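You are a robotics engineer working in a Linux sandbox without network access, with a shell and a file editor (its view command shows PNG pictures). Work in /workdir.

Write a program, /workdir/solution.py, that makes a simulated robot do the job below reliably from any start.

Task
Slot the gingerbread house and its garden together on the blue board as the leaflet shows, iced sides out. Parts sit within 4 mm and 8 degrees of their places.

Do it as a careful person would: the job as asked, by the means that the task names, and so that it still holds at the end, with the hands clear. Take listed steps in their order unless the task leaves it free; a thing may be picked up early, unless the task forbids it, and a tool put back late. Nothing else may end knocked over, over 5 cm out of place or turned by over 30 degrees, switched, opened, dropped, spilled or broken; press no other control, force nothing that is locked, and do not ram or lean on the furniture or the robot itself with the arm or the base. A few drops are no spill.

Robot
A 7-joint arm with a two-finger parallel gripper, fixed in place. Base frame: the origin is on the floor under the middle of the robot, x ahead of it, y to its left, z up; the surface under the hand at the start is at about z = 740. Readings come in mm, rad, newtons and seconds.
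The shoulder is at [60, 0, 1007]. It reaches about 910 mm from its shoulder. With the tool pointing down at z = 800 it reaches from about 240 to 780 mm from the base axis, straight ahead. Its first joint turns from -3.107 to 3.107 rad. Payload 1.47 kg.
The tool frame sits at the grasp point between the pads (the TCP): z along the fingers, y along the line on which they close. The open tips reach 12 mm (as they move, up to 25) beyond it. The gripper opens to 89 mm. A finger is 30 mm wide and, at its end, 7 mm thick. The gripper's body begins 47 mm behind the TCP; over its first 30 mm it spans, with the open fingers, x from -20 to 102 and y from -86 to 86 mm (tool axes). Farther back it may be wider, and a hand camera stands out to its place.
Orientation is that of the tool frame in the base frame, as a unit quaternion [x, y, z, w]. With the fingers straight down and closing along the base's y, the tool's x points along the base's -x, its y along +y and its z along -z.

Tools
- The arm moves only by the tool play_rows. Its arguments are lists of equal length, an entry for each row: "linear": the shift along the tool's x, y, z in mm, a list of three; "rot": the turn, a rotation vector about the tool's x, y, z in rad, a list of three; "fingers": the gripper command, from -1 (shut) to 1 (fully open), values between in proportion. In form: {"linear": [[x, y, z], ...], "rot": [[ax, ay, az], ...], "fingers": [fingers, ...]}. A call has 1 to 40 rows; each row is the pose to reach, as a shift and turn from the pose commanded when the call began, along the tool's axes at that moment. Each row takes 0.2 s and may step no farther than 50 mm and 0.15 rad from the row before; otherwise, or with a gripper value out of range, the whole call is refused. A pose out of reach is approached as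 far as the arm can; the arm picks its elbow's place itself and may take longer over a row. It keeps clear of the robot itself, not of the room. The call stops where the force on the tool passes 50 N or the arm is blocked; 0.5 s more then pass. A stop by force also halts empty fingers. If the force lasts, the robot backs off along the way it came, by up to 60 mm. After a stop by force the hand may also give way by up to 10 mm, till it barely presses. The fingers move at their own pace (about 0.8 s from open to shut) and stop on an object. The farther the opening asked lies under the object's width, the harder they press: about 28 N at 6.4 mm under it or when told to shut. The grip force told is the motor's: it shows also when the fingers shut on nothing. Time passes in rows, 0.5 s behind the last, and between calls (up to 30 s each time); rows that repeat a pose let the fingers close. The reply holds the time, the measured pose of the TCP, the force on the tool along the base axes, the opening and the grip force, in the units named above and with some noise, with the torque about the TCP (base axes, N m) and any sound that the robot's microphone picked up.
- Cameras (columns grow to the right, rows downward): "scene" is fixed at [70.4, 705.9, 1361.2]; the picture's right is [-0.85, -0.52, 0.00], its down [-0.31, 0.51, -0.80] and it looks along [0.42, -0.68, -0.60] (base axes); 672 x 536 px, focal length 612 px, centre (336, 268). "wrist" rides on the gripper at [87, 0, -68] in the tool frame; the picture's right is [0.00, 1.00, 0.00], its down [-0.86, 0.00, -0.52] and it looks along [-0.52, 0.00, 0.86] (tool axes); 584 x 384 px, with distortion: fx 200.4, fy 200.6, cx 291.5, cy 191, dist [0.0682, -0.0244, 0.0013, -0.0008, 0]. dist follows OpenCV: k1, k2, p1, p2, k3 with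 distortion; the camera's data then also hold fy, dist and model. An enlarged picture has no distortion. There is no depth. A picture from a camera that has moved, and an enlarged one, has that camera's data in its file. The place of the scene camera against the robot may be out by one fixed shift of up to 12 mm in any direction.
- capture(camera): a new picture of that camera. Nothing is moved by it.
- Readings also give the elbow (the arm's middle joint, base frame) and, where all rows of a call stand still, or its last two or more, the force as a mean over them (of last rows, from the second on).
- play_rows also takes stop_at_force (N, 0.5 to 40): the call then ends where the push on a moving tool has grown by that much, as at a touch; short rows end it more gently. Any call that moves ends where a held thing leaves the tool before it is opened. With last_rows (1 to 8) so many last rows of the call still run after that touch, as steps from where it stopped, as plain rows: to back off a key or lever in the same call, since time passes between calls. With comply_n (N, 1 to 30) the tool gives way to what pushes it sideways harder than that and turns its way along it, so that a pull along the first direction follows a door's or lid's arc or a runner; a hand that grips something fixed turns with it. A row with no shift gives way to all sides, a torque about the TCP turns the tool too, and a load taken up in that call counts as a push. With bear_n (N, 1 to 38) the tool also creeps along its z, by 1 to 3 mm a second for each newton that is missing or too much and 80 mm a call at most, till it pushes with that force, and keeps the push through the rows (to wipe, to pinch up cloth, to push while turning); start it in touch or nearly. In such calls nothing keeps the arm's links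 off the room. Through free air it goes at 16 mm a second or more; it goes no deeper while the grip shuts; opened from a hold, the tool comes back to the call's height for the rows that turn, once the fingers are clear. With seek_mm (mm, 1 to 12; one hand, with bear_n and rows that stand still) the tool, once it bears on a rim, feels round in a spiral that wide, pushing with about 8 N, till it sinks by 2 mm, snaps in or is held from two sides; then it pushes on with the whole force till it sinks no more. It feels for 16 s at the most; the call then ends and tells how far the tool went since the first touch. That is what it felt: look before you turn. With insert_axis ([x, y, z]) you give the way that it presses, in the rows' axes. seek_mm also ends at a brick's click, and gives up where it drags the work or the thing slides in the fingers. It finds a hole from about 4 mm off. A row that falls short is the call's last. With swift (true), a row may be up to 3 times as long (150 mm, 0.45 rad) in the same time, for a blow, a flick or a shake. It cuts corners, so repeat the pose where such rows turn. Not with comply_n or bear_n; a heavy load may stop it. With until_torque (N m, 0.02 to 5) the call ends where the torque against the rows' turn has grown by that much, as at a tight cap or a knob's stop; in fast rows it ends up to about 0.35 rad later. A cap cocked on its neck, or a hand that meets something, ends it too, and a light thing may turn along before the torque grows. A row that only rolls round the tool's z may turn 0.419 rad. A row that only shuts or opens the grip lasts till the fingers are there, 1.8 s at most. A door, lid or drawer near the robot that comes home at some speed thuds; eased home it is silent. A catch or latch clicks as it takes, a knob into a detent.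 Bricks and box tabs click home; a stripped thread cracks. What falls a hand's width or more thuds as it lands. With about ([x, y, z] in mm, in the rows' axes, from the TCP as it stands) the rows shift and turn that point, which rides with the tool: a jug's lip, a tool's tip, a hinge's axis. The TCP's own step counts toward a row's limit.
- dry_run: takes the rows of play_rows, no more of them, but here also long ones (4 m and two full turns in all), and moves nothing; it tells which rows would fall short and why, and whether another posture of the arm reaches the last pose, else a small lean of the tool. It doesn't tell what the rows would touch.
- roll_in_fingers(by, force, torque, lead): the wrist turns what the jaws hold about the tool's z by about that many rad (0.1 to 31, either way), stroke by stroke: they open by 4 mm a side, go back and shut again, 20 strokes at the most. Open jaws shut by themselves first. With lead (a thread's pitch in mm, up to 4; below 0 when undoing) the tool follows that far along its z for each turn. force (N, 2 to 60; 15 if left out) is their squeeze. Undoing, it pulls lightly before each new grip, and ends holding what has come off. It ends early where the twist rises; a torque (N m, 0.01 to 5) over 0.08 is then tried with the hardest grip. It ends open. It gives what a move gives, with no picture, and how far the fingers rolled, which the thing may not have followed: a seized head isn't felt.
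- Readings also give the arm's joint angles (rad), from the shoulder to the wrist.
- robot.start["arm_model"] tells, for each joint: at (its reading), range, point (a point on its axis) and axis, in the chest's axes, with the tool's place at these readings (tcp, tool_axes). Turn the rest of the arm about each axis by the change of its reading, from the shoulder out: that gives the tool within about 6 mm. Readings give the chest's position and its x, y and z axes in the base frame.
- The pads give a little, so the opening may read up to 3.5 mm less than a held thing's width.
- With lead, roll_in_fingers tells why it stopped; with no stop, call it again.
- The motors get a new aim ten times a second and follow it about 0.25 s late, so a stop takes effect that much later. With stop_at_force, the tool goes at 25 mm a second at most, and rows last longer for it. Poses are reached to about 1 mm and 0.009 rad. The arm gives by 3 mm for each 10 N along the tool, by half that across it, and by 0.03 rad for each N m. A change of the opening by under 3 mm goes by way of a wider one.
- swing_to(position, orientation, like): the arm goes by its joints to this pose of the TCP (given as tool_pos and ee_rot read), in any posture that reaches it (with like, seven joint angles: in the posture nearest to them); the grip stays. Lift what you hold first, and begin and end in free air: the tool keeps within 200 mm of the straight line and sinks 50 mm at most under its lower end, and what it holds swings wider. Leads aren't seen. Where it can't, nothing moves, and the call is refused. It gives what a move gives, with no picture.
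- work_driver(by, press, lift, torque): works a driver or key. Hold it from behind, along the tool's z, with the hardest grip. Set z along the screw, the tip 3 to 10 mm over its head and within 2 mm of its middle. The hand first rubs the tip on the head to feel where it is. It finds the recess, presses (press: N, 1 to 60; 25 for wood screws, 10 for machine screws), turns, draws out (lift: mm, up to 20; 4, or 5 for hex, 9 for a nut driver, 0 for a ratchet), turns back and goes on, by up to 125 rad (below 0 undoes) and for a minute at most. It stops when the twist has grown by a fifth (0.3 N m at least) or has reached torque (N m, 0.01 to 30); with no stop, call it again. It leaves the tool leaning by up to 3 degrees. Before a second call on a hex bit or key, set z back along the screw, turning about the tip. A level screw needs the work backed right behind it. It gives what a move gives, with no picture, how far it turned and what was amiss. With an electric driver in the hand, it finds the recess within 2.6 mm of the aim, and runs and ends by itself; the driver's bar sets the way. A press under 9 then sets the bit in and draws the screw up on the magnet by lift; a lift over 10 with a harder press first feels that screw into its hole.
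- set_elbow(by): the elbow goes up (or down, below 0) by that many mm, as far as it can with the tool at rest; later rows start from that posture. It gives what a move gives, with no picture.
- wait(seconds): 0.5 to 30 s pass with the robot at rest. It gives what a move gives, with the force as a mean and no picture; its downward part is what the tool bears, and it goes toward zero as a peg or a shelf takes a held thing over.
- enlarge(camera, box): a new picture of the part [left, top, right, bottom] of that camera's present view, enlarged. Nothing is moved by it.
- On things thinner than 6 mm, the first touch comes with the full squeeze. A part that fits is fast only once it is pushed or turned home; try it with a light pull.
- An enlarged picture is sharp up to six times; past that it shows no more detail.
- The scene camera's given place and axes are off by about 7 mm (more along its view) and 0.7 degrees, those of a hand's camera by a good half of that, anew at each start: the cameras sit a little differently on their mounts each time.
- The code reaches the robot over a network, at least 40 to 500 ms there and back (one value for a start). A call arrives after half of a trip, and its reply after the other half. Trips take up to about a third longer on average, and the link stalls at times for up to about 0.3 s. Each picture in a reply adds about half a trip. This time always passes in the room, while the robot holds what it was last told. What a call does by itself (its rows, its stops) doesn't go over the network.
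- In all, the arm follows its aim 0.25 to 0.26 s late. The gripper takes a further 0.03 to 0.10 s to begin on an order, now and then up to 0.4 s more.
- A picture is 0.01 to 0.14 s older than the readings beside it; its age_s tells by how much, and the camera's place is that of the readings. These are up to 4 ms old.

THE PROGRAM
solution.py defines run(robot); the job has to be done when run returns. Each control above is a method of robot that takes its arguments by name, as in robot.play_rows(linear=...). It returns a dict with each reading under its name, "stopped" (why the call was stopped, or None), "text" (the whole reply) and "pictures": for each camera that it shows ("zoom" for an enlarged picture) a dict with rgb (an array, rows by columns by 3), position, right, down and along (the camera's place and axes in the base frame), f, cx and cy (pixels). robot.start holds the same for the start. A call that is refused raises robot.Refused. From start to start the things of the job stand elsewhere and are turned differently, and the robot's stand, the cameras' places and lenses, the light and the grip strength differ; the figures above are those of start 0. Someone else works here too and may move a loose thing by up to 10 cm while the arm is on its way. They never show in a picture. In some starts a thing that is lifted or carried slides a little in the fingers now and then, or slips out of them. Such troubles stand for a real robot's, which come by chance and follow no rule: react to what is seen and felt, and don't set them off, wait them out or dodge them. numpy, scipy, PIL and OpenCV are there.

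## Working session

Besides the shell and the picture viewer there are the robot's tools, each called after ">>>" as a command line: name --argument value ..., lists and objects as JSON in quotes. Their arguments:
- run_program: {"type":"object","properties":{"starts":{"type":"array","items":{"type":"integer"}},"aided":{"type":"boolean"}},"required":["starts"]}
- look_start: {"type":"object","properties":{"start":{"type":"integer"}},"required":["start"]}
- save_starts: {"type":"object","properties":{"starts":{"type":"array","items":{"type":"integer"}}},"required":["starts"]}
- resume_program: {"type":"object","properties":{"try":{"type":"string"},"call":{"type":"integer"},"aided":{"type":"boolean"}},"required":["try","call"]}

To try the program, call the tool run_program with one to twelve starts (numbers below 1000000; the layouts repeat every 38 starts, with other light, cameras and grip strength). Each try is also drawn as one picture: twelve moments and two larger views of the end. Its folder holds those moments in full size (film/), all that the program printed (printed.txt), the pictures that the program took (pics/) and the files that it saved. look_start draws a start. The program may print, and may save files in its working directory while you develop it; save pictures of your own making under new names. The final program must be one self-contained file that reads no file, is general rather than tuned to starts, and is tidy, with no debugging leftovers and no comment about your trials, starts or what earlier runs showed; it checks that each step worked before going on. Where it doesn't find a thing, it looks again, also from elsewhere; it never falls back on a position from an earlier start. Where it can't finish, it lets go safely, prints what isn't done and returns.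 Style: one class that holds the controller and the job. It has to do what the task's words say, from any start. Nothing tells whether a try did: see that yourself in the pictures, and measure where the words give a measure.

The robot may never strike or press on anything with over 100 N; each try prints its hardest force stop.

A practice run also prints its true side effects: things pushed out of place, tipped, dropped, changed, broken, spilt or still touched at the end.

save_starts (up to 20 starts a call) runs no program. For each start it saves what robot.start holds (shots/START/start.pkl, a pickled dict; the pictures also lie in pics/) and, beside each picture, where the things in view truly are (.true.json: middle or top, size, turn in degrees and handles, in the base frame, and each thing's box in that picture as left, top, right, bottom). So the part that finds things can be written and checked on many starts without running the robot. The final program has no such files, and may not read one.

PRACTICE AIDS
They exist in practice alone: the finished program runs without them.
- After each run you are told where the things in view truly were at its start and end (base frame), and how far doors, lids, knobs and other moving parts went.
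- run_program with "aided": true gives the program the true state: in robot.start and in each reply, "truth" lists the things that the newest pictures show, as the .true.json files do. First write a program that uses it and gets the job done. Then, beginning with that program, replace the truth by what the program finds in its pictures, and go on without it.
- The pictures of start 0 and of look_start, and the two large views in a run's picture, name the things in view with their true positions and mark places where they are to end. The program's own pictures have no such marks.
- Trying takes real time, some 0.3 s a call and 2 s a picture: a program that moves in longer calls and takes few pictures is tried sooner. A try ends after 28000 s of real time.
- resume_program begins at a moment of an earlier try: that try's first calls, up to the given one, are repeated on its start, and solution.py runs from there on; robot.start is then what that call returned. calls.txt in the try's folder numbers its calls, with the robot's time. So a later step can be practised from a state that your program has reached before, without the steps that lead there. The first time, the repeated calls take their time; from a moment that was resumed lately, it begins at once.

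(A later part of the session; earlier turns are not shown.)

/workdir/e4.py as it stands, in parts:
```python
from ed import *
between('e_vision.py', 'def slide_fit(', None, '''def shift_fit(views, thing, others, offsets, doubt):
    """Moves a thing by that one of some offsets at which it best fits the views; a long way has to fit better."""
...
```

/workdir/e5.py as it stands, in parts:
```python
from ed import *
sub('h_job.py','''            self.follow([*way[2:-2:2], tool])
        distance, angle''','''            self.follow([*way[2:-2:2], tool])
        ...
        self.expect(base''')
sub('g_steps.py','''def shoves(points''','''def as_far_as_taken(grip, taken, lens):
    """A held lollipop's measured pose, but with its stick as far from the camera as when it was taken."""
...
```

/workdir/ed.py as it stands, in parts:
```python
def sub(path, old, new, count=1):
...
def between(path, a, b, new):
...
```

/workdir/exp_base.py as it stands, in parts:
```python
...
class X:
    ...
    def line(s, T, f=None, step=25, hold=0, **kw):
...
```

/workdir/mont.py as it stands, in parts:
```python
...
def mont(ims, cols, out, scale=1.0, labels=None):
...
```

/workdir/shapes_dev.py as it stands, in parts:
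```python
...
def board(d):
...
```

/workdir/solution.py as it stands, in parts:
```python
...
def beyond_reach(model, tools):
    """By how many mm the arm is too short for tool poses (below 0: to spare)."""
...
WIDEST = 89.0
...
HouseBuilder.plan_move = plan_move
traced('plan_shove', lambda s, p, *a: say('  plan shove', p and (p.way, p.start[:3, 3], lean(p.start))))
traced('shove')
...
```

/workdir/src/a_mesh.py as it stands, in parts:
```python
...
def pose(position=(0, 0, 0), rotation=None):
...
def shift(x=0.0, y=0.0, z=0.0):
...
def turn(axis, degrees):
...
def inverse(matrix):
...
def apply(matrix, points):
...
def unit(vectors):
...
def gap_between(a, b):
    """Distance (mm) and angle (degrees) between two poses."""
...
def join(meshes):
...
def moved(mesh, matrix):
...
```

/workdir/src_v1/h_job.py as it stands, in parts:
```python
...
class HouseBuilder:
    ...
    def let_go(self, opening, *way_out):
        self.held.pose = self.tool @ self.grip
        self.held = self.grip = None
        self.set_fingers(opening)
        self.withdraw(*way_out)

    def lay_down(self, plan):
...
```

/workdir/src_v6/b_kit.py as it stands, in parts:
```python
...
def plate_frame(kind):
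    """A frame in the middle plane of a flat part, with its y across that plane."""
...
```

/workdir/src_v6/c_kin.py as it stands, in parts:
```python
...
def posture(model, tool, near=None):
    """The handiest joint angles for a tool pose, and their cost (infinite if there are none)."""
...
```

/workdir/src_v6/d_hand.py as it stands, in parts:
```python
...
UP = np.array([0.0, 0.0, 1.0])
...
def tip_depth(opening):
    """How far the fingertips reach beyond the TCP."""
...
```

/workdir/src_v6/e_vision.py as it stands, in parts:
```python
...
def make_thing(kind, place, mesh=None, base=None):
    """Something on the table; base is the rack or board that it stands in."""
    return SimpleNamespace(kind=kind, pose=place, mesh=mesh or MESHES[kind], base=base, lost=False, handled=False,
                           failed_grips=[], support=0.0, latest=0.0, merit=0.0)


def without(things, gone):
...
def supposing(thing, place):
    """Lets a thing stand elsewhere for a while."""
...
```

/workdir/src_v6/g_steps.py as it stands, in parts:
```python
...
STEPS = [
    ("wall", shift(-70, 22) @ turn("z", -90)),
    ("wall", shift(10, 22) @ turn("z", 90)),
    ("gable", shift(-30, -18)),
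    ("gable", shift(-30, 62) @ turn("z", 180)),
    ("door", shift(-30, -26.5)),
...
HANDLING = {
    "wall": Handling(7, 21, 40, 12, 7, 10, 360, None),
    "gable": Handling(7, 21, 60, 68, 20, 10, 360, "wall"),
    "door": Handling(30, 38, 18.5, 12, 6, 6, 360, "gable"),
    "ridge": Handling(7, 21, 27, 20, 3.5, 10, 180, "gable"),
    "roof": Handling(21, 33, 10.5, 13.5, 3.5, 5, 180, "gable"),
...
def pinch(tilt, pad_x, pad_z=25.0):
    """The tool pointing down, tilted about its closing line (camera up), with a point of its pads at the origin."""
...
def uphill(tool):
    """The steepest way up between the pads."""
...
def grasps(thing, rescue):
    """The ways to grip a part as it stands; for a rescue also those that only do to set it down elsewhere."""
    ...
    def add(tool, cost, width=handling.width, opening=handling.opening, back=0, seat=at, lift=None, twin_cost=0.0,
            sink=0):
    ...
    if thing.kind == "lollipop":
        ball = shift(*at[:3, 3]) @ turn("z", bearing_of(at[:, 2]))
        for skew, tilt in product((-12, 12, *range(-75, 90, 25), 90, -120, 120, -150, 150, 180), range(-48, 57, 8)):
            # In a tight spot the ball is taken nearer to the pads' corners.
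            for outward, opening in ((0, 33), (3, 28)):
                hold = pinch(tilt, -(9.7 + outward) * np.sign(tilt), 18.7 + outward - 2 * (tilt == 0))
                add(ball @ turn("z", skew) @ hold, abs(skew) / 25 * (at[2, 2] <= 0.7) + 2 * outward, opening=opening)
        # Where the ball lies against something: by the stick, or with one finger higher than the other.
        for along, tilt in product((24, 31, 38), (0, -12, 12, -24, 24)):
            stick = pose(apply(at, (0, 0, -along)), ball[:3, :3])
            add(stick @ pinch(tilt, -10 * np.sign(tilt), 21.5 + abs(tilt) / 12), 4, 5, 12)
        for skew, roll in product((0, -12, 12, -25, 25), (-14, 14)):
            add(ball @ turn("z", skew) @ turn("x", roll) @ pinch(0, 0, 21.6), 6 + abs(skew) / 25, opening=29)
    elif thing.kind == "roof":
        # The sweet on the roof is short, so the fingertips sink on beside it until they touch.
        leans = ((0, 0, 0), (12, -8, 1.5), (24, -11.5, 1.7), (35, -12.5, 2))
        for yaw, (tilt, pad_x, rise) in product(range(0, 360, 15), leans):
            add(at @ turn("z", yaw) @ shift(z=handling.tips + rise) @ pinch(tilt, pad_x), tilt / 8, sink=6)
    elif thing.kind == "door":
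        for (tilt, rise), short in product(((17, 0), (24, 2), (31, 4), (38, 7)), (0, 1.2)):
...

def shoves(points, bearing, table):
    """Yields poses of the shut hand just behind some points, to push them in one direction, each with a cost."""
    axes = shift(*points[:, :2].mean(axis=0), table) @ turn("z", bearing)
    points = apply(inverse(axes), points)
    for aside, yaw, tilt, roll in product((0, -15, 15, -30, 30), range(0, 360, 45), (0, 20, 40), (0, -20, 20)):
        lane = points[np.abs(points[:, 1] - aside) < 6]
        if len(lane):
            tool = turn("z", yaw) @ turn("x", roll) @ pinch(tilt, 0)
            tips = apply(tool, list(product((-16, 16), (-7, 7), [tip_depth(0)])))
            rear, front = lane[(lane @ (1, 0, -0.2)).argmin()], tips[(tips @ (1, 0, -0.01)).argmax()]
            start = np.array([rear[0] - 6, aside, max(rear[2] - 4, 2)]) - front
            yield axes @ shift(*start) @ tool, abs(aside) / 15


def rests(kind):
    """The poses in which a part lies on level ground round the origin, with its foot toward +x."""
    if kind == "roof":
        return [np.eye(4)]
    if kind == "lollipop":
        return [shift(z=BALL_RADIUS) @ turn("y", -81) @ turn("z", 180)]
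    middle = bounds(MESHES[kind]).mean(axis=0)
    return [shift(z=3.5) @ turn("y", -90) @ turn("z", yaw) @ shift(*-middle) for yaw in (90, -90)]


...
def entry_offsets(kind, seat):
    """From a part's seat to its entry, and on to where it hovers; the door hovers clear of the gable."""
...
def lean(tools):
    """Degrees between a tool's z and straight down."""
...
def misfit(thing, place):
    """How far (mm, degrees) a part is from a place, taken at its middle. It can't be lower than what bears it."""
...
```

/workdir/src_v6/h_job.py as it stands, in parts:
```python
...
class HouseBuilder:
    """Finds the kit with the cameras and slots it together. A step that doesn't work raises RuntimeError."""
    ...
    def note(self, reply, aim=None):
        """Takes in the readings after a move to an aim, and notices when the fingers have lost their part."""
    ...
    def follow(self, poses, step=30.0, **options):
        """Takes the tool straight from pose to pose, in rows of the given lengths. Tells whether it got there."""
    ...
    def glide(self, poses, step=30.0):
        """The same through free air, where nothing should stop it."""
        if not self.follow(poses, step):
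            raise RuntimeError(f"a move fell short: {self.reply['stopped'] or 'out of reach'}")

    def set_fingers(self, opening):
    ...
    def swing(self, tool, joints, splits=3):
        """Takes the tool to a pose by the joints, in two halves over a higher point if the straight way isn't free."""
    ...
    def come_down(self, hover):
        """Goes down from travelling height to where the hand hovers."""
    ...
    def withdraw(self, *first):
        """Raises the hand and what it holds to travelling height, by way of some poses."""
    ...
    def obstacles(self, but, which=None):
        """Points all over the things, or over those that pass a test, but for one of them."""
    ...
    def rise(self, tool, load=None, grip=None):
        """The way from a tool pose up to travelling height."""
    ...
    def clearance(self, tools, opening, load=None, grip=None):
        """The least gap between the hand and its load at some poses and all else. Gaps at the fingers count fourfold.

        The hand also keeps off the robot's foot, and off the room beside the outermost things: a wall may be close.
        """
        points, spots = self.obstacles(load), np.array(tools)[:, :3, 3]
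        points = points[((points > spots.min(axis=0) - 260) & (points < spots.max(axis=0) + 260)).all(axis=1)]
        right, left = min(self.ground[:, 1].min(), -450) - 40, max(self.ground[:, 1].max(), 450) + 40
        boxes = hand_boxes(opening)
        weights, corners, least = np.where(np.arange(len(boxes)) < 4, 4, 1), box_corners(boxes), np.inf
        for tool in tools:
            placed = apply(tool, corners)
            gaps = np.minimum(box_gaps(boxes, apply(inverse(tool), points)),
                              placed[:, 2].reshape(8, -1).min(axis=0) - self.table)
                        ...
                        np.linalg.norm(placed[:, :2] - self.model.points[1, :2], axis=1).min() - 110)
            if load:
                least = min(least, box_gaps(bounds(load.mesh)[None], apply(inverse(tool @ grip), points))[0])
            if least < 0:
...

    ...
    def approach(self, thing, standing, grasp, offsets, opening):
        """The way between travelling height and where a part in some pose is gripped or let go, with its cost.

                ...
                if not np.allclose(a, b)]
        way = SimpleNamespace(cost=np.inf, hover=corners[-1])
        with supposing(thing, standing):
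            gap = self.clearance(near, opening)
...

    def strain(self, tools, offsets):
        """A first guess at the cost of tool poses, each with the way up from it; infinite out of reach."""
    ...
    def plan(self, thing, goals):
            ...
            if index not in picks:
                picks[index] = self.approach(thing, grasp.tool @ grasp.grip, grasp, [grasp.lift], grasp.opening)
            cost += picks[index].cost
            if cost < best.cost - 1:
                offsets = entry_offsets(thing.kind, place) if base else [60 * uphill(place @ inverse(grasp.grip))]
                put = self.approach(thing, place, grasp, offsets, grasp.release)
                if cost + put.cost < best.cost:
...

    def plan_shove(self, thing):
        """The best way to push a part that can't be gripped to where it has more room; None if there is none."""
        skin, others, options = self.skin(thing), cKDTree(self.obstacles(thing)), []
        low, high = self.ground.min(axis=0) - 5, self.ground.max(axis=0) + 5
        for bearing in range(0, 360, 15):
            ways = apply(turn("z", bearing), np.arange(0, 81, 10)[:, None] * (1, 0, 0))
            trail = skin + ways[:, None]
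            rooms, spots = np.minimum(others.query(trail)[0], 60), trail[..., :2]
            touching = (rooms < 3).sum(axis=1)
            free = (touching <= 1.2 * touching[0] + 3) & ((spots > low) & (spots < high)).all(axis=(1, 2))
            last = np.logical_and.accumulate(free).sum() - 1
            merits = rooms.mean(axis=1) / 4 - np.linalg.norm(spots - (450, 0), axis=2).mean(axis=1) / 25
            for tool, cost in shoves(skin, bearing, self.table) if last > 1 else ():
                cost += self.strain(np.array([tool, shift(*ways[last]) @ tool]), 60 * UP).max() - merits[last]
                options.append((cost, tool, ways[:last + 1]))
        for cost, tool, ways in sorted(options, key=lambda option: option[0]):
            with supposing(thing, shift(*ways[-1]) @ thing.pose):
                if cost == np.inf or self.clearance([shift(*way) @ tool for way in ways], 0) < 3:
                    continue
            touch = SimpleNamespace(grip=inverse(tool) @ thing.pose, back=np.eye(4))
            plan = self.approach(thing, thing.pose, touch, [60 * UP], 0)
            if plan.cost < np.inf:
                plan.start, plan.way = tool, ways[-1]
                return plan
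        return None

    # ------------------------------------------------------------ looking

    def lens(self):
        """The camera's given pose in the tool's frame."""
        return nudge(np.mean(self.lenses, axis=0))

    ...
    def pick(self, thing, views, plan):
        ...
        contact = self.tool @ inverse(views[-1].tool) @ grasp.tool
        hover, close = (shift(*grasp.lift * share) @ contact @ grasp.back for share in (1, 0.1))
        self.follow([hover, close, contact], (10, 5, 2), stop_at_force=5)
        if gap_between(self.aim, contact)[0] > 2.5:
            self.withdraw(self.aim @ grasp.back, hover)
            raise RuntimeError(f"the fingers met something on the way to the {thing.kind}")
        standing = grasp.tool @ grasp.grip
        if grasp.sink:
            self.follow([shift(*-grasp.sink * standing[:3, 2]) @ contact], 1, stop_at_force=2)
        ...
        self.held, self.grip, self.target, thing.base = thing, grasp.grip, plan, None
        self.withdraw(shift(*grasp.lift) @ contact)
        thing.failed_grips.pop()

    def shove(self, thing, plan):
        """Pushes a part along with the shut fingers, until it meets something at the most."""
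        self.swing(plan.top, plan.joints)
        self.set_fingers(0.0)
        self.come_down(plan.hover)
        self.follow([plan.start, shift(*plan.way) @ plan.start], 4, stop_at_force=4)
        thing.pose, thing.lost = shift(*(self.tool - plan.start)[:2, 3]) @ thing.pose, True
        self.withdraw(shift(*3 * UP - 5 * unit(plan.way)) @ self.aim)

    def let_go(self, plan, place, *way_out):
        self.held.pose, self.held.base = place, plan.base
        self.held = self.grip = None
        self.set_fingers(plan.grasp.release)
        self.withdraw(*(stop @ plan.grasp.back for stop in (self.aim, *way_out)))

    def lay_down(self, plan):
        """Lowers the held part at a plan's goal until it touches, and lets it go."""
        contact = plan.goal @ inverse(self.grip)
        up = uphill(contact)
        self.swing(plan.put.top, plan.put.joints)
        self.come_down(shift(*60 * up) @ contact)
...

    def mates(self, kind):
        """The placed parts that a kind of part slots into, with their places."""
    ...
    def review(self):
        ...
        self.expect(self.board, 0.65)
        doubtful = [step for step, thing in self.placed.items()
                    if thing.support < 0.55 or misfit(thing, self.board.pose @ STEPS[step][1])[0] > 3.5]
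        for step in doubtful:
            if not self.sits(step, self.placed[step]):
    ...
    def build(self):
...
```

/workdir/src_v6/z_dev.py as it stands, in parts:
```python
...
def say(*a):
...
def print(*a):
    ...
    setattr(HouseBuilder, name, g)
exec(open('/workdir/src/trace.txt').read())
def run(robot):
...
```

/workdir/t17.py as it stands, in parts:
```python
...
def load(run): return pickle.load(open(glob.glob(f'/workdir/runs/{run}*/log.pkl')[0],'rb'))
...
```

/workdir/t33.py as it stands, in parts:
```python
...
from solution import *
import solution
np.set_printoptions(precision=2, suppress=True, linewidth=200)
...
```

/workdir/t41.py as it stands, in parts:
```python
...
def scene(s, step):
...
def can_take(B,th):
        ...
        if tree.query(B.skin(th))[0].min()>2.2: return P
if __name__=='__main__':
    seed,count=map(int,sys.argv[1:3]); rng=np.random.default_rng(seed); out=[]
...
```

```bash
cd /workdir; cat > t42.py <<'E'
# plots the ungrippable poses with the shove plan: t42.py PART OF
from t41 import *
def cases():
    return [c for f in sorted(glob.glob('cov_*.pkl')) for c in pickle.load(open(f,'rb')) if not c[3]]
def draw(B,th,trail,text):
    im=np.full((330,420,3),255,np.uint8); W=inverse(B.board.pose)
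    px=lambda p:(int(210+1.3*p[0]),int(165-1.3*p[1]))
    def lines(mesh,P,col):
        for a,b in moved(mesh,W@P).edges: cv2.line(im,px(a),px(b),col,1,cv2.LINE_AA)
    for t in without(B.things,[th]): lines(t.mesh,t.pose,(170,170,170))
    for k,(P,tool) in enumerate(trail):
        lines(th.mesh,P,[(0,0,255),(0,150,0),(255,0,0),(200,0,200),(0,150,200)][k%5])
        if tool is not None:
            a,b=apply(W@tool,[(0,0,25),(0,0,-40)]); cv2.line(im,px(a),px(b),(0,0,0),1); cv2.circle(im,px(a),3,(0,0,0),-1)
    o=apply(W,[(60,0,0)])[0]; cv2.circle(im,px(120*unit(o[:2])),5,(0,200,200),-1)
    cv2.putText(im,text,(3,14),0,0.45,(0,0,0),1); return im
if __name__=='__main__':
    part,of=map(int,sys.argv[1:3])
    for i,(s,step,P,_) in enumerate(cases()):
        if i%of!=part or len(sys.argv)>3 and str(i) not in sys.argv[3:]: continue
        B,th=scene(s,step); th.pose=P; trail=[]; ok=False; t0=time.time(); notes=[]
        for k in range(3):
            p=B.plan_shove(th); trail.append((th.pose,p and p.start))
            if not p: break
            drag=getattr(p,'drag',False); notes.append('drag' if drag else 'push')
            th.failed_grips.append(inverse(p.start)@th.pose)
            th.pose=shift(*(p.way-(0 if drag else 6)*unit(p.way)))@th.pose
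            if can_take(B,th): ok=True; break
        if p: trail.append((th.pose,None))
        print(i,s,step,th.kind,ok,notes,'%.0fs'%(time.time()-t0),flush=True)
        cv2.imwrite(f'v/case{i}.png',draw(B,th,trail,f'{i} {th.kind} {ok} {" ".join(notes)}'))
E
cat > t43.py <<'E'
import cv2,glob,sys,numpy as np
from mont import mont
ids=sys.argv[1:] or sorted((f[6:-4] for f in glob.glob('v/case*.png')),key=int)
mont([cv2.imread(f'v/case{i}.png') for i in ids],4,'v/a.jpg',1,['']*len(ids))
E
(timeout 560 python t42.py 0 2 > f1.txt & timeout 560 python t42.py 1 2 > f2.txt; wait); sort -n f1.txt f2.txt; python t43.py
```

```text
0 2 8 short tree True ['push', 'push'] 55s
1 25 10 lollipop True ['push'] 12s
2 24 12 fence False [] 25s
3 23 12 fence False ['push', 'push', 'push'] 174s
4 5 11 lollipop False [] 3s
5 28 8 short tree False ['push', 'push', 'push'] 74s
6 22 9 tall tree True ['push'] 20s
7 19 9 tall tree False ['push', 'push', 'push'] 30s
8 19 9 tall tree False ['push', 'push', 'push'] 29s
9 19 12 fence True ['push'] 12s
10 25 5 ridge True ['push'] 7s
11 18 11 lollipop False ['push'] 10s
12 37 11 lollipop False ['push'] 25s
13 24 11 lollipop False ['push'] 11s
14 37 11 lollipop False [] 11s
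15 11 9 tall tree False ['push', 'push'] 109s
16 3 12 fence False ['push', 'push'] 177s
18 5 11 lollipop False [] 17s
```

View /workdir/v/a.jpg

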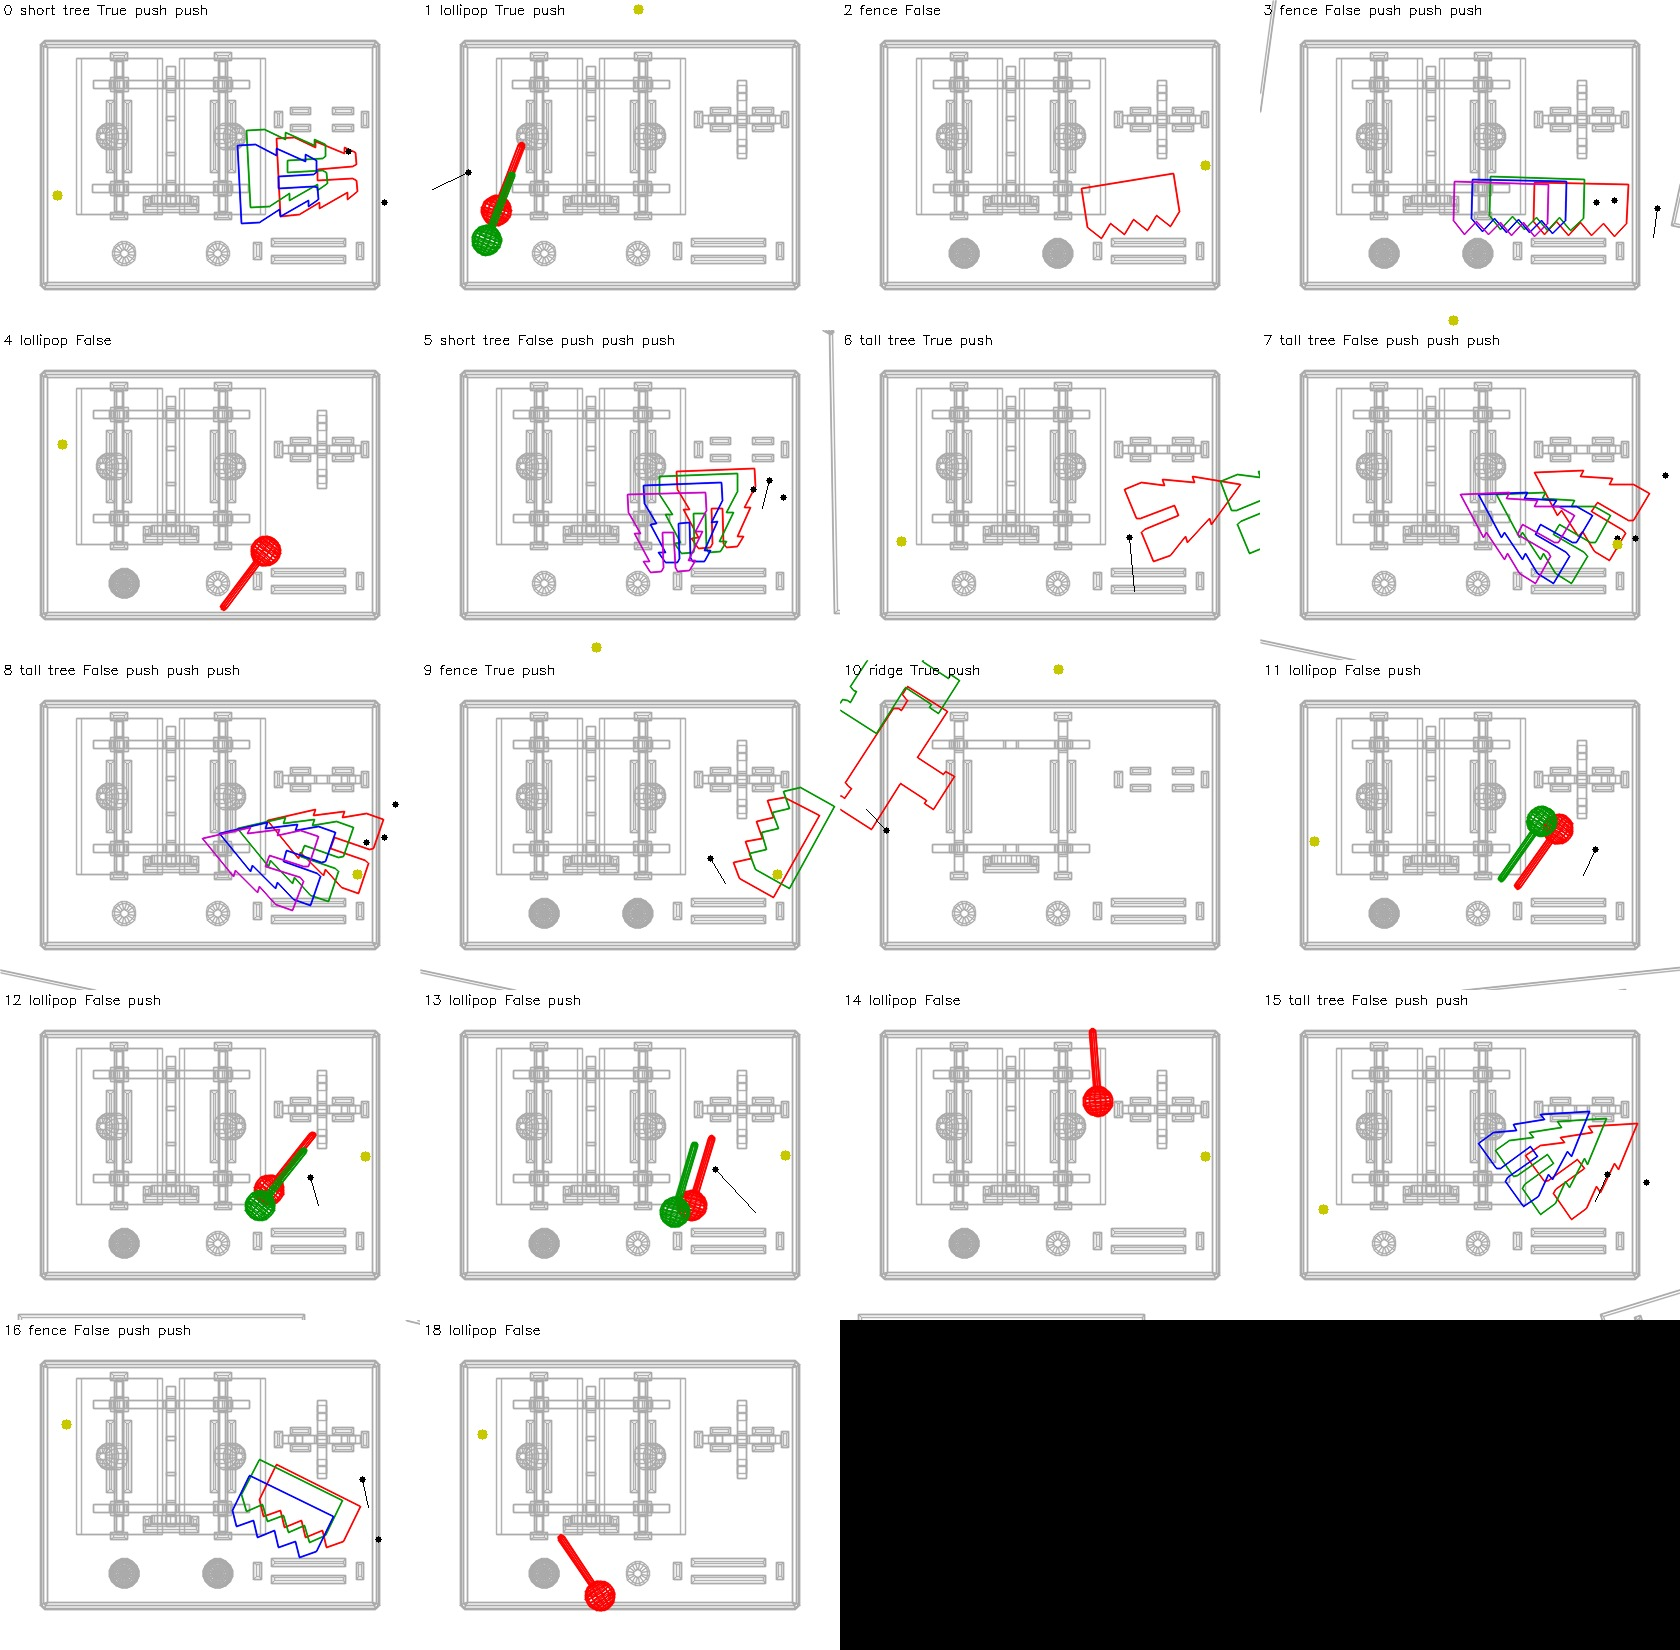

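```bash
cd /workdir; cat > t44.py <<'E'
from t42 import *
from collections import Counter
C=cases()
for i in map(int,sys.argv[1:]):
    s,step,P,_=C[i]; B,th=scene(s,step); th.pose=P
    G=grasps(th,True); st=B.strain(np.array([g.tool for g in G]),np.array([g.lift for g in G])); cnt=Counter(); best=[]
    for g,c in zip(G,st):
        g0=B.clearance([g.tool],g.opening)
        if g0<=3: cnt['contact']+=1; continue
        if c==np.inf: cnt['reach']+=1; continue
        w=B.approach(th,g.tool@g.grip,g,[g.lift],g.opening)
        if w.cost<np.inf: cnt['ok']+=1; continue
        near=[shift(*g.lift*k/4)@g.tool for k in range(5)]
        gs=[B.clearance([n],g.opening) for n in near]
        cnt['lift' if min(gs)<=3 else 'other']+=1; best.append((np.round(gs,1),round(lean(g.tool))))
    print(i,s,th.kind,P[:2,3],dict(cnt),best[:3],flush=True)
E
(python t44.py 4 11 12 > f1.txt & python t44.py 13 14 18 1 > f2.txt; wait); cat f1.txt f2.txt
```

```text
4 5 lollipop [528.6 -75.5] {'contact': 873, 'lift': 17} [(array([  7.5,   8.4,  -1.6, -13.9,  -8.9]), 48), (array([  7.1,  10.6, -11.6, -13.4,   1.9]), 48), (array([ 10.7,  10.6, -11.6, -13.4,   1.9]), 48)]
11 18 lollipop [579.3  -1. ] {'contact': 890} []
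12 37 lollipop [565.5  21.8] {'contact': 890} []
13 24 lollipop [424.7   0.7] {'contact': 862, 'lift': 28} [(array([  3.5,  -6.6, -22.1, -27.9,  -4.5]), 56), (array([  4.1,   6.9, -12.2, -12.6,  -9.4]), 56), (array([  5.8,   2.6, -11.7, -11.6,  -1.9]), 56)]
14 37 lollipop [574.2 -46.3] {'contact': 890} []
18 5 lollipop [ 473.8 -131.3] {'contact': 835, 'other': 55} [(array([ 5.6,  8.9,  9.1,  9.4, 21.5]), 16), (array([ 4.5,  8. ,  9.8, 13.8, 27.1]), 24), (array([ 4.5, 14. ,  9.8, 13.8, 27.1]), 24)]
1 25 lollipop [ 590.4 -100.8] {'contact': 874, 'reach': 9, 'lift': 7} [(array([  3.2, -10.7, -13.9, -10. ,   6.4]), 24), (array([  3.7, -10.7, -13.9, -10. ,   6.4]), 24), (array([  5.7,  -5.4, -10.7, -10. ,  15. ]), 32)]
```

```bash
cd /workdir; cp -r src src_v6b; python - <<'E'
from ed import *
# ---- g_steps
between('g_steps.py','def shoves(','def rests(','''def shoves(points, bearing, table, flat):
    """Yields ways to move some points in one direction with the shut hand: its pose at first, a cost, and whether
    it drags them from above, as it can if they lie flat. Otherwise it pushes them from behind."""
    axes = shift(*points[:, :2].mean(axis=0), table) @ turn("z", bearing)
    points = apply(inverse(axes), points)
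    lanes = [(aside, points[np.abs(points[:, 1] - aside) < 6]) for aside in (0, -15, 15, -30, 30)]
    patches = [points[np.linalg.norm(points[:, :2] - spot, axis=1) < 10]
               for spot in product((0, 12, 24), (0, -12, 12)) if flat]
    spots = [np.r_[patch[:, :2].mean(axis=0), patch[:, 2].max() + 4] for patch in patches if len(patch) > 12]
    for yaw, tilt, roll in product(range(0, 360, 45), (0, 20, 40), (0, -20, 20)):
        tool = turn("z", yaw) @ turn("x", roll) @ pinch(tilt, 0)
        tips = apply(tool, list(product((-16, 16), (-7, 7), [tip_depth(0)])))
        front, low = tips[(tips @ (1, 0, -0.01)).argmax()], tips[tips[:, 2] < tips[:, 2].min() + 1].mean(axis=0)
        for aside, lane in lanes:
            if len(lane):
                x, _, z = lane[(lane @ (1, 0, -0.2)).argmin()]
                yield axes @ shift(*(x - 6, aside, max(z - 4, 2)) - front) @ tool, abs(aside) / 15, False
        for spot in spots:
            yield axes @ shift(*spot - low) @ tool, 1 + np.linalg.norm(spot[:2] - (12, 0)) / 15, True


def free_run(points, others, offsets, slack):
    """Through how many of some offsets in a row some points go before they run into the points of a tree."""
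    touching = (others.query(points + offsets[:, None], distance_upper_bound=3.5)[0] < np.inf).sum(axis=1)
    return np.logical_and.accumulate(touching <= 1.3 * np.minimum.accumulate(touching) + slack).sum()


''')
sub('g_steps.py','''        for along, tilt in product((24, 31, 38), (0, -12, 12, -24, 24)):
            stick = pose(apply(at, (0, 0, -along)), ball[:3, :3])
            add(stick @ pinch(tilt, -10 * np.sign(tilt), 21.5 + abs(tilt) / 12), 4, 5, 12)
''','''        for along, skew, tilt in product((24, 31, 38), (0, -20, 20, -40, 40), range(-48, 49, 12)):
            stick = pose(apply(at, (0, 0, -along)), ball[:3, :3]) @ turn("z", skew)
            add(stick @ pinch(tilt, -10 * np.sign(tilt), 21.5 + abs(tilt) / 12), 4 + abs(skew) / 10, 5,
                12 + abs(skew) / 4)
''')
# ---- h_job
sub('h_job.py','''        """The same through free air, where nothing should stop it."""
        if not self.follow(poses, step):
''','''        """The same through free air, where nothing should stop it. The arm gets a second go to change its posture."""
        if not (self.follow(poses, step) or not self.reply["stopped"] and self.follow(poses, step)):
''')
sub('h_job.py','''        way = SimpleNamespace(cost=np.inf, hover=corners[-1])
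''','''        way = SimpleNamespace(cost=np.inf, offsets=offsets, hover=corners[-1])
''')
sub('h_job.py','''    def strain(self, tools, offsets):''','''    def approach_to_take(self, thing, grasp):
        """The way to grip a part and lift it; on a slant, if it has fallen to where something hangs over it."""
        standing, first = grasp.tool @ grasp.grip, 0.2 * grasp.lift
        if thing.base or not thing.handled or self.clearance([grasp.tool], grasp.opening) <= 3:
            return self.approach(thing, standing, grasp, [first, grasp.lift], grasp.opening)
        skin, others = self.skin(thing), cKDTree(self.obstacles(thing))
        for aside, bearing in [(0, 0), *product((40, 90), range(0, 360, 45))]:
            offsets = [first, grasp.lift + apply(turn("z", bearing), (aside, 0, 0))]
            if free_run(skin, others, np.linspace(*offsets, 20), 0) == 20:
                way = self.approach(thing, standing, grasp, offsets, grasp.opening)
                if way.cost < np.inf:
                    way.cost += aside / 40
                    return way
        return SimpleNamespace(cost=np.inf)

    def strain(self, tools, offsets):''')
sub('h_job.py','''self.approach(thing, grasp.tool @ grasp.grip, grasp, [grasp.lift], grasp.opening)
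            cost +=''','''self.approach_to_take(thing, grasp)
            cost +=''')
sub('h_job.py','''                offsets = entry_offsets(thing.kind, place) if base else [60 * uphill(place @ inverse(grasp.grip))]
''','''                up = uphill(place @ inverse(grasp.grip))
                offsets = entry_offsets(thing.kind, place) if base else [15 * up, 60 * up]
''')
between('h_job.py','    def plan_shove(','    # ------------------------------------------------------------ looking','''    def plan_shove(self, thing):
        """The best way to push or drag a part that can't be gripped to where it has more room; None for no way."""
        skin, points, options = self.skin(thing), self.obstacles(thing), []
        others = cKDTree(points[points[:, 2] > skin[:, 2].min() + 2.5])
        low, high = self.ground.min(axis=0) - 5, self.ground.max(axis=0) + 5
        flat = thing.kind != "lollipop" and abs((thing.pose @ plate_frame(thing.kind))[2, 1]) > 0.9
        for bearing in range(0, 360, 15):
            course = shift(*thing.pose[:3, 3]) @ turn("z", bearing)
            ways = np.outer(np.arange(0, 81, 5), course[:3, 0])
            trail = skin + ways[:free_run(skin, others, ways, 4), None]
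            rooms = np.minimum(others.query([trail, trail + 50 * UP])[0], 60).mean(axis=(0, 2))
            merits = rooms / 4 - np.linalg.norm(trail[..., :2] - (450, 0), axis=2).mean(axis=1) / 25
            merits[((trail[..., :2] < low) | (trail[..., :2] > high)).any(axis=(1, 2))] -= 100
            tried = sum(max(gap_between(course, each)) < 20 for each in thing.shoves)
            for last in {merits.argmax(), merits.argmax() // 2}:
                if merits[last] > merits[0] + 0.3:
                    for tool, cost, drag in shoves(skin, bearing, self.table, flat):
                        cost += self.strain(np.array([tool, shift(*ways[last]) @ tool]), 60 * UP).max()
                        options.append((cost - merits[last] + 3 * tried, tool, ways[:last + 1], drag, course))
        for cost, tool, ways, drag, course in sorted(options, key=lambda option: option[0]):
            with supposing(thing, shift(*ways[-1]) @ thing.pose):
                if cost == np.inf or self.clearance([shift(*way) @ tool for way in ways], 0, thing) < 3:
                    continue
            touch = SimpleNamespace(grip=inverse(tool) @ thing.pose, back=np.eye(4))
            plan = self.approach(thing, thing.pose, touch, [60 * UP], 0)
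            if plan.cost < np.inf:
                plan.start, plan.way, plan.drag, plan.course = tool, ways[-1], drag, course
                return plan
        return None

''')
sub('h_job.py','''            with supposing(thing, shift(*ways[-1]) @ thing.pose):
                if cost == np.inf or self.clearance([shift(*way) @ tool for way in ways], 0, thing) < 3:
                    continue
''','''            if cost == np.inf or self.clearance([shift(*way) @ tool for way in ways], 0, thing) < 3:
                continue
''')
sub('h_job.py','''            if load:
                least = min(least, box_gaps''','''            if grip is not None:
                least = min(least, box_gaps''')
sub('e_vision.py','failed_grips=[], support','failed_grips=[], shoves=[], support')
between('h_job.py','        hover, close = (shift(*grasp.lift * share)','        standing = grasp.tool @ grasp.grip\n        if grasp.sink','''        way_out = [shift(*offset) @ contact for offset in plan.pick.offsets]
        close, hover = (stop @ grasp.back for stop in way_out)
        self.follow([hover, close, contact], (10, 5, 2), stop_at_force=5)
        if gap_between(self.aim, contact)[0] > 2.5:
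            self.withdraw(self.aim @ grasp.back, close, hover)
            raise RuntimeError(f"the fingers met something on the way to the {thing.kind}")
''')
sub('h_job.py','''            self.withdraw(self.aim @ grasp.back, hover)
            raise RuntimeError(f"the fingers didn't shut''','''            self.withdraw(self.aim @ grasp.back, close, hover)
            raise RuntimeError(f"the fingers didn't shut''')
sub('h_job.py','        self.withdraw(shift(*grasp.lift) @ contact)\n','        self.withdraw(*way_out)\n')
between('h_job.py','    def shove(self','    def let_go(','''    def shove(self, thing, plan):
        """Moves a part along with the shut fingers, until it meets something at the most."""
        thing.shoves.append(plan.course)
        self.swing(plan.top, plan.joints)
        self.set_fingers(0.0)
        self.come_down(plan.hover)
        if plan.drag:
            self.follow([plan.start, shift(z=-8) @ plan.start], (5, 1), stop_at_force=2)
            self.follow([self.aim] * 3 + [shift(*plan.way) @ self.aim], 3, stop_at_force=6, bear_n=2.5)
            self.aim = self.tool
        else:
            self.follow([plan.start, shift(*plan.way) @ plan.start], 4, stop_at_force=4)
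        thing.pose, thing.lost = shift(*(self.tool - plan.start)[:2, 3]) @ thing.pose, True
        self.withdraw(shift(*3 * UP - 5 * unit(plan.way)) @ self.aim)

''')
between('h_job.py','''        up = uphill(contact)
''','    def mates(','''        close, hover = (shift(*offset) @ contact for offset in plan.put.offsets)
        self.swing(plan.put.top, plan.put.joints)
        self.come_down(hover)
        self.follow([close, contact], (5, 2), stop_at_force=3)
        self.held.lost = True
        self.let_go(plan, plan.goal, close, hover)

''')
sub('h_job.py','''        doubtful = [step for step, thing in self.placed.items()
                    if thing.support < 0.55 or misfit(thing, self.board.pose @ STEPS[step][1])[0] > 3.5]
''','''        locked = {HANDLING[thing.kind].mate for thing in self.placed.values()}
        doubtful = [step for step, thing in self.placed.items() if thing.kind not in locked
                    and (thing.support < 0.55 or misfit(thing, self.board.pose @ STEPS[step][1])[0] > 3.5)]
''')
E
sed -i 's/th.failed_grips.append(inverse(p.start)@th.pose)/th.shoves.append(p.course)/; s/B,th=scene(s,step); th.pose=P; trail=\[\]; ok=False; t0=time.time(); notes=\[\]/&\n        if q:=can_take(B,th): print(i,s,step,th.kind,"grip",q.pick.offsets[1],round(lean(q.pick.hover)),q.grasp.width,"%.0fs"%(time.time()-t0),flush=True); cv2.imwrite(f"v\/case{i}.png",draw(B,th,[(P,q.grasp.tool),(shift(*q.pick.offsets[1])@P,None)],f"{i} grip")); continue/' t42.py
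(timeout 570 python t42.py 0 2 > f1.txt & timeout 570 python t42.py 1 2 > f2.txt; wait); sort -n f1.txt f2.txt; python t43.py
```

```text
0 2 8 short tree grip [40.  0. 60.] 60 60.0 37s
1 25 10 lollipop grip [ -0. -40.  60.] 40 22.8 13s
2 24 12 fence True ['drag'] 130s
3 23 12 fence True ['drag'] 105s
4 5 11 lollipop grip [ 28.3 -28.3  60. ] 40 22.8 13s
5 28 8 short tree True ['drag'] 47s
6 22 9 tall tree True ['drag'] 27s
7 19 9 tall tree True ['drag'] 30s
8 19 9 tall tree True ['drag'] 32s
9 19 12 fence True ['push', 'push', 'push'] 236s
10 25 5 ridge True ['drag'] 52s
11 18 11 lollipop True ['push'] 57s
12 37 11 lollipop False ['push', 'push', 'push'] 104s
13 24 11 lollipop grip [ 0. 40. 60.] 32 22.8 7s
14 37 11 lollipop False [] 31s
15 11 9 tall tree True ['drag'] 19s
```

View /workdir/v/a.jpg

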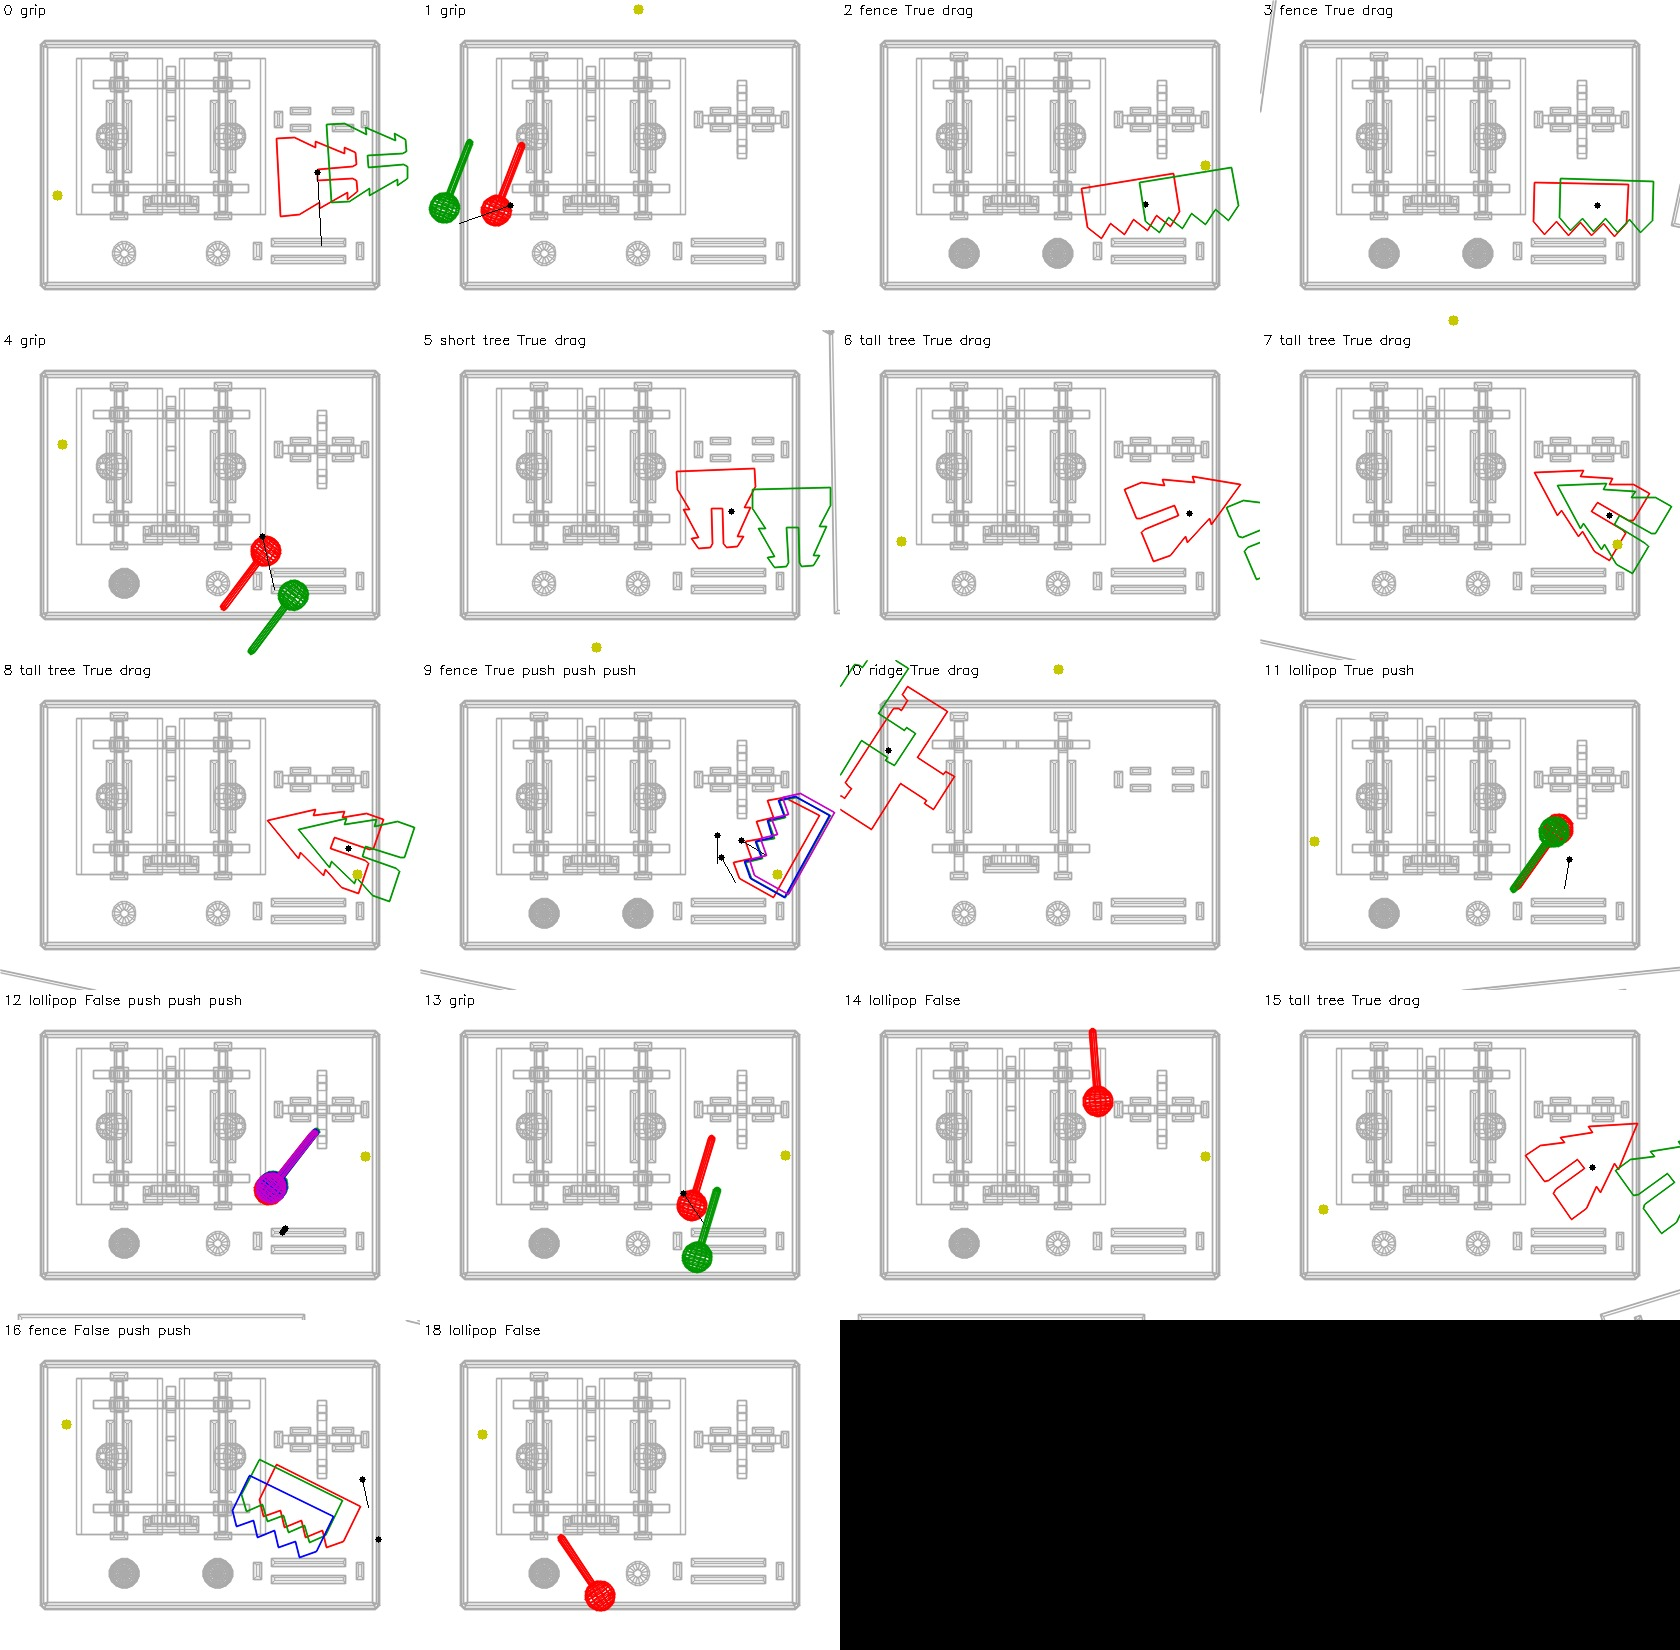

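```bash
cd /workdir; python - <<'E'
from ed import *
sub('h_job.py','''        if thing.base or not thing.handled or self.clearance([grasp.tool], grasp.opening) <= 3:
            return self.approach(thing, standing, grasp, [first, grasp.lift], grasp.opening)
        skin, others = self.skin(thing), cKDTree(self.obstacles(thing))
        for aside, bearing in [(0, 0), *product((40, 90), range(0, 360, 45))]:
            offsets = [first, grasp.lift + apply(turn("z", bearing), (aside, 0, 0))]
            if free_run(skin, others, np.linspace(*offsets, 20), 0) == 20:
                way = self.approach(thing, standing, grasp, offsets, grasp.opening)
                if way.cost < np.inf:
                    way.cost += aside / 40
                    return way
        return''','''        if thing.base or not thing.handled:
            return self.approach(thing, standing, grasp, [first, grasp.lift], grasp.opening)
        if self.clearance([grasp.tool], grasp.opening) > 3:
            skin, others = apply(standing @ inverse(thing.pose), self.skin(thing)), cKDTree(self.obstacles(thing))
            for aside, bearing in [(0, 0), *product((40, 90), range(0, 360, 45))]:
                offsets = [first, grasp.lift + apply(turn("z", bearing), (aside, 0, 0))]
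                if free_run(skin, others, np.linspace(*offsets, 20), 0) == 20:
                    way = self.approach(thing, standing, grasp, offsets, grasp.opening)
                    way.cost += aside / 40
                    if way.cost < np.inf:
                        return way
        return''')
sub('h_job.py','apply(standing @ inverse(thing.pose), self.skin(thing)), cKDTree','self.skin(thing), cKDTree')
between('h_job.py','    def plan_shove(','    # ------------------------------------------------------------ looking','''    def plan_shove(self, thing):
        """The best way to push or drag a part that can't be gripped to where it has more room; None for no way."""
        skin, points, options = self.skin(thing), self.obstacles(thing), []
        others = cKDTree(points[points[:, 2] > skin[:, 2].min() + 2.5])
        flat = thing.kind != "lollipop" and abs((thing.pose @ plate_frame(thing.kind))[2, 1]) > 0.9
        for bearing in range(0, 360, 15):
            course = shift(*thing.pose[:3, 3]) @ turn("z", bearing)
            ways = np.outer(np.arange(0, 81, 5), course[:3, 0])
            trail = skin + ways[:free_run(skin, others, ways, 4), None]
            rooms = np.minimum(others.query([trail, trail + 50 * UP])[0], 60).mean(axis=(0, 2))
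            spots = trail[..., :2].mean(axis=1)
            beyond = np.abs(spots - spots.clip(self.ground.min(axis=0), self.ground.max(axis=0))).sum(axis=1)
            merits = rooms / 4 - np.linalg.norm(spots - (450, 0), axis=1) / 25 - beyond
            tried = sum(max(gap_between(course, each)) < 20 for each in thing.shoves)
            for last in {merits.argmax(), merits.argmax() // 2}:
                if merits[last] > merits[0] + 0.3:
                    for tool, cost, drag in shoves(skin, bearing, self.table, flat):
                        way = ways[last] + (0 if drag else 6) * course[:3, 0]
                        cost += self.strain(np.array([tool, shift(*way) @ tool]), 60 * UP).max()
                        options.append((cost - merits[last] + 3 * tried, tool, way, drag, course))
        for cost, tool, way, drag, course in sorted(options, key=lambda option: option[0]):
            if cost < np.inf and self.clearance(np.linspace(tool, shift(*way) @ tool, 12), 0, thing) > 3:
                touch = SimpleNamespace(grip=inverse(tool) @ thing.pose, back=np.eye(4))
                plan = self.approach(thing, thing.pose, touch, [60 * UP], 0)
                if plan.cost < np.inf:
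                    plan.start, plan.way, plan.drag, plan.course = tool, way, drag, course
                    return plan
        return None

''')
sub('trace.txt',"p and (p.way, p.start[:3, 3], lean(p.start))","p and ('drag' if p.drag else 'push', p.way, p.start[:3, 3], lean(p.start))")
sub('trace.txt',"""lean {lean(p.pick.hover):.0f} {lean(p.put.hover):.0f}\"""","""lean {lean(p.pick.hover):.0f} {lean(p.put.hover):.0f} out {p.pick.offsets[1].round()}\"""")
E
cat > src/drop2.txt <<'E'

DROPS = SimpleNamespace(done={}, chance=None, count=SHARE)
_slot_in = HouseBuilder.slot_in
def slot_in(self, plan):
    if DROPS.chance is None:
        DROPS.chance = np.random.default_rng(int(self.robot.start['pictures']['scene']['rgb'].sum()) + SEED)
    step, chance = len(self.placed), DROPS.chance
    if plan.base is self.board and step in STEPSET and DROPS.done.get(step, 0) < DROPS.count:
        DROPS.done[step] = DROPS.done.get(step, 0) + 1
        self.swing(plan.put.top, plan.put.joints)
        for _ in range(200):
            middle = (80, -25) if self.held.kind != 'lollipop' else (10, -58)
            xy = np.array(middle) + chance.normal(0, (18, 12) if self.held.kind != 'lollipop' else (40, 12))
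            tool = shift(*apply(self.board.pose, (*xy, 0)) - plan.goal[:3, 3] + chance.uniform(15, 50) * UP) @ plan.goal @ turn('x', chance.choice((-12, 12))) @ inverse(self.grip)
            if beyond_reach(self.model, tool) < -10 and self.clearance([tool] + self.rise(tool, self.held, self.grip), self.source.width + 12, self.held, self.grip) > 5:
                self.come_down(tool); break
        say('DROP', self.held.kind, xy, self.tool[:3, 3])
        self.opening = self.source.width + 11
        self.robot.play_rows(linear=[[0, 0, 0]] * 3, rot=[[0, 0, 0]] * 3, fingers=[2 * self.opening / WIDEST - 1] * 3)
        self.note(self.robot.wait(seconds=1))
    return _slot_in(self, plan)
HouseBuilder.slot_in = slot_in
E
cat > build.sh <<'E'
#!/bin/bash
# ./build.sh [dev [SHARE SEED [STEPSET]]]   with STEPSET: SHARE low drops on the board at each of these steps
cd /workdir
cat src/[a-h]_*.py > solution.py
if [ "$1" = dev ]; then SHARE=$2 SEED=$3 STEPSET=$4 python - <<'PY'
import os
extra=open('/workdir/src/trace.txt').read(); E=os.environ
if E['SHARE']: extra+=open('/workdir/src/drop%s.txt'%('2' if E['STEPSET'] else '')).read().replace('SHARE',E['SHARE']).replace('SEED',E['SEED'] or '0').replace('STEPSET',E['STEPSET'])
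t=open('/workdir/src/z_dev.py').read().replace("exec(open('/workdir/src/trace.txt').read())", extra)
open('/workdir/solution.py','a').write(t)
PY
fi
python -c "import solution" && wc -l solution.py
E
sed -i 's/(0 if drag else 6)\*unit(p.way)/(0 if drag else 6)*unit(p.way)/' t42.py
./build.sh dev 1 0 "(8,9,12)"; (python t5.py $(seq 0 2 37) > f1.txt & python t5.py $(seq 1 2 37) > f2.txt; wait); cat f1.txt f2.txt | grep -c . ; grep -h "NONE\|Error" f1.txt f2.txt
```

```text
2167 solution.py
38
```

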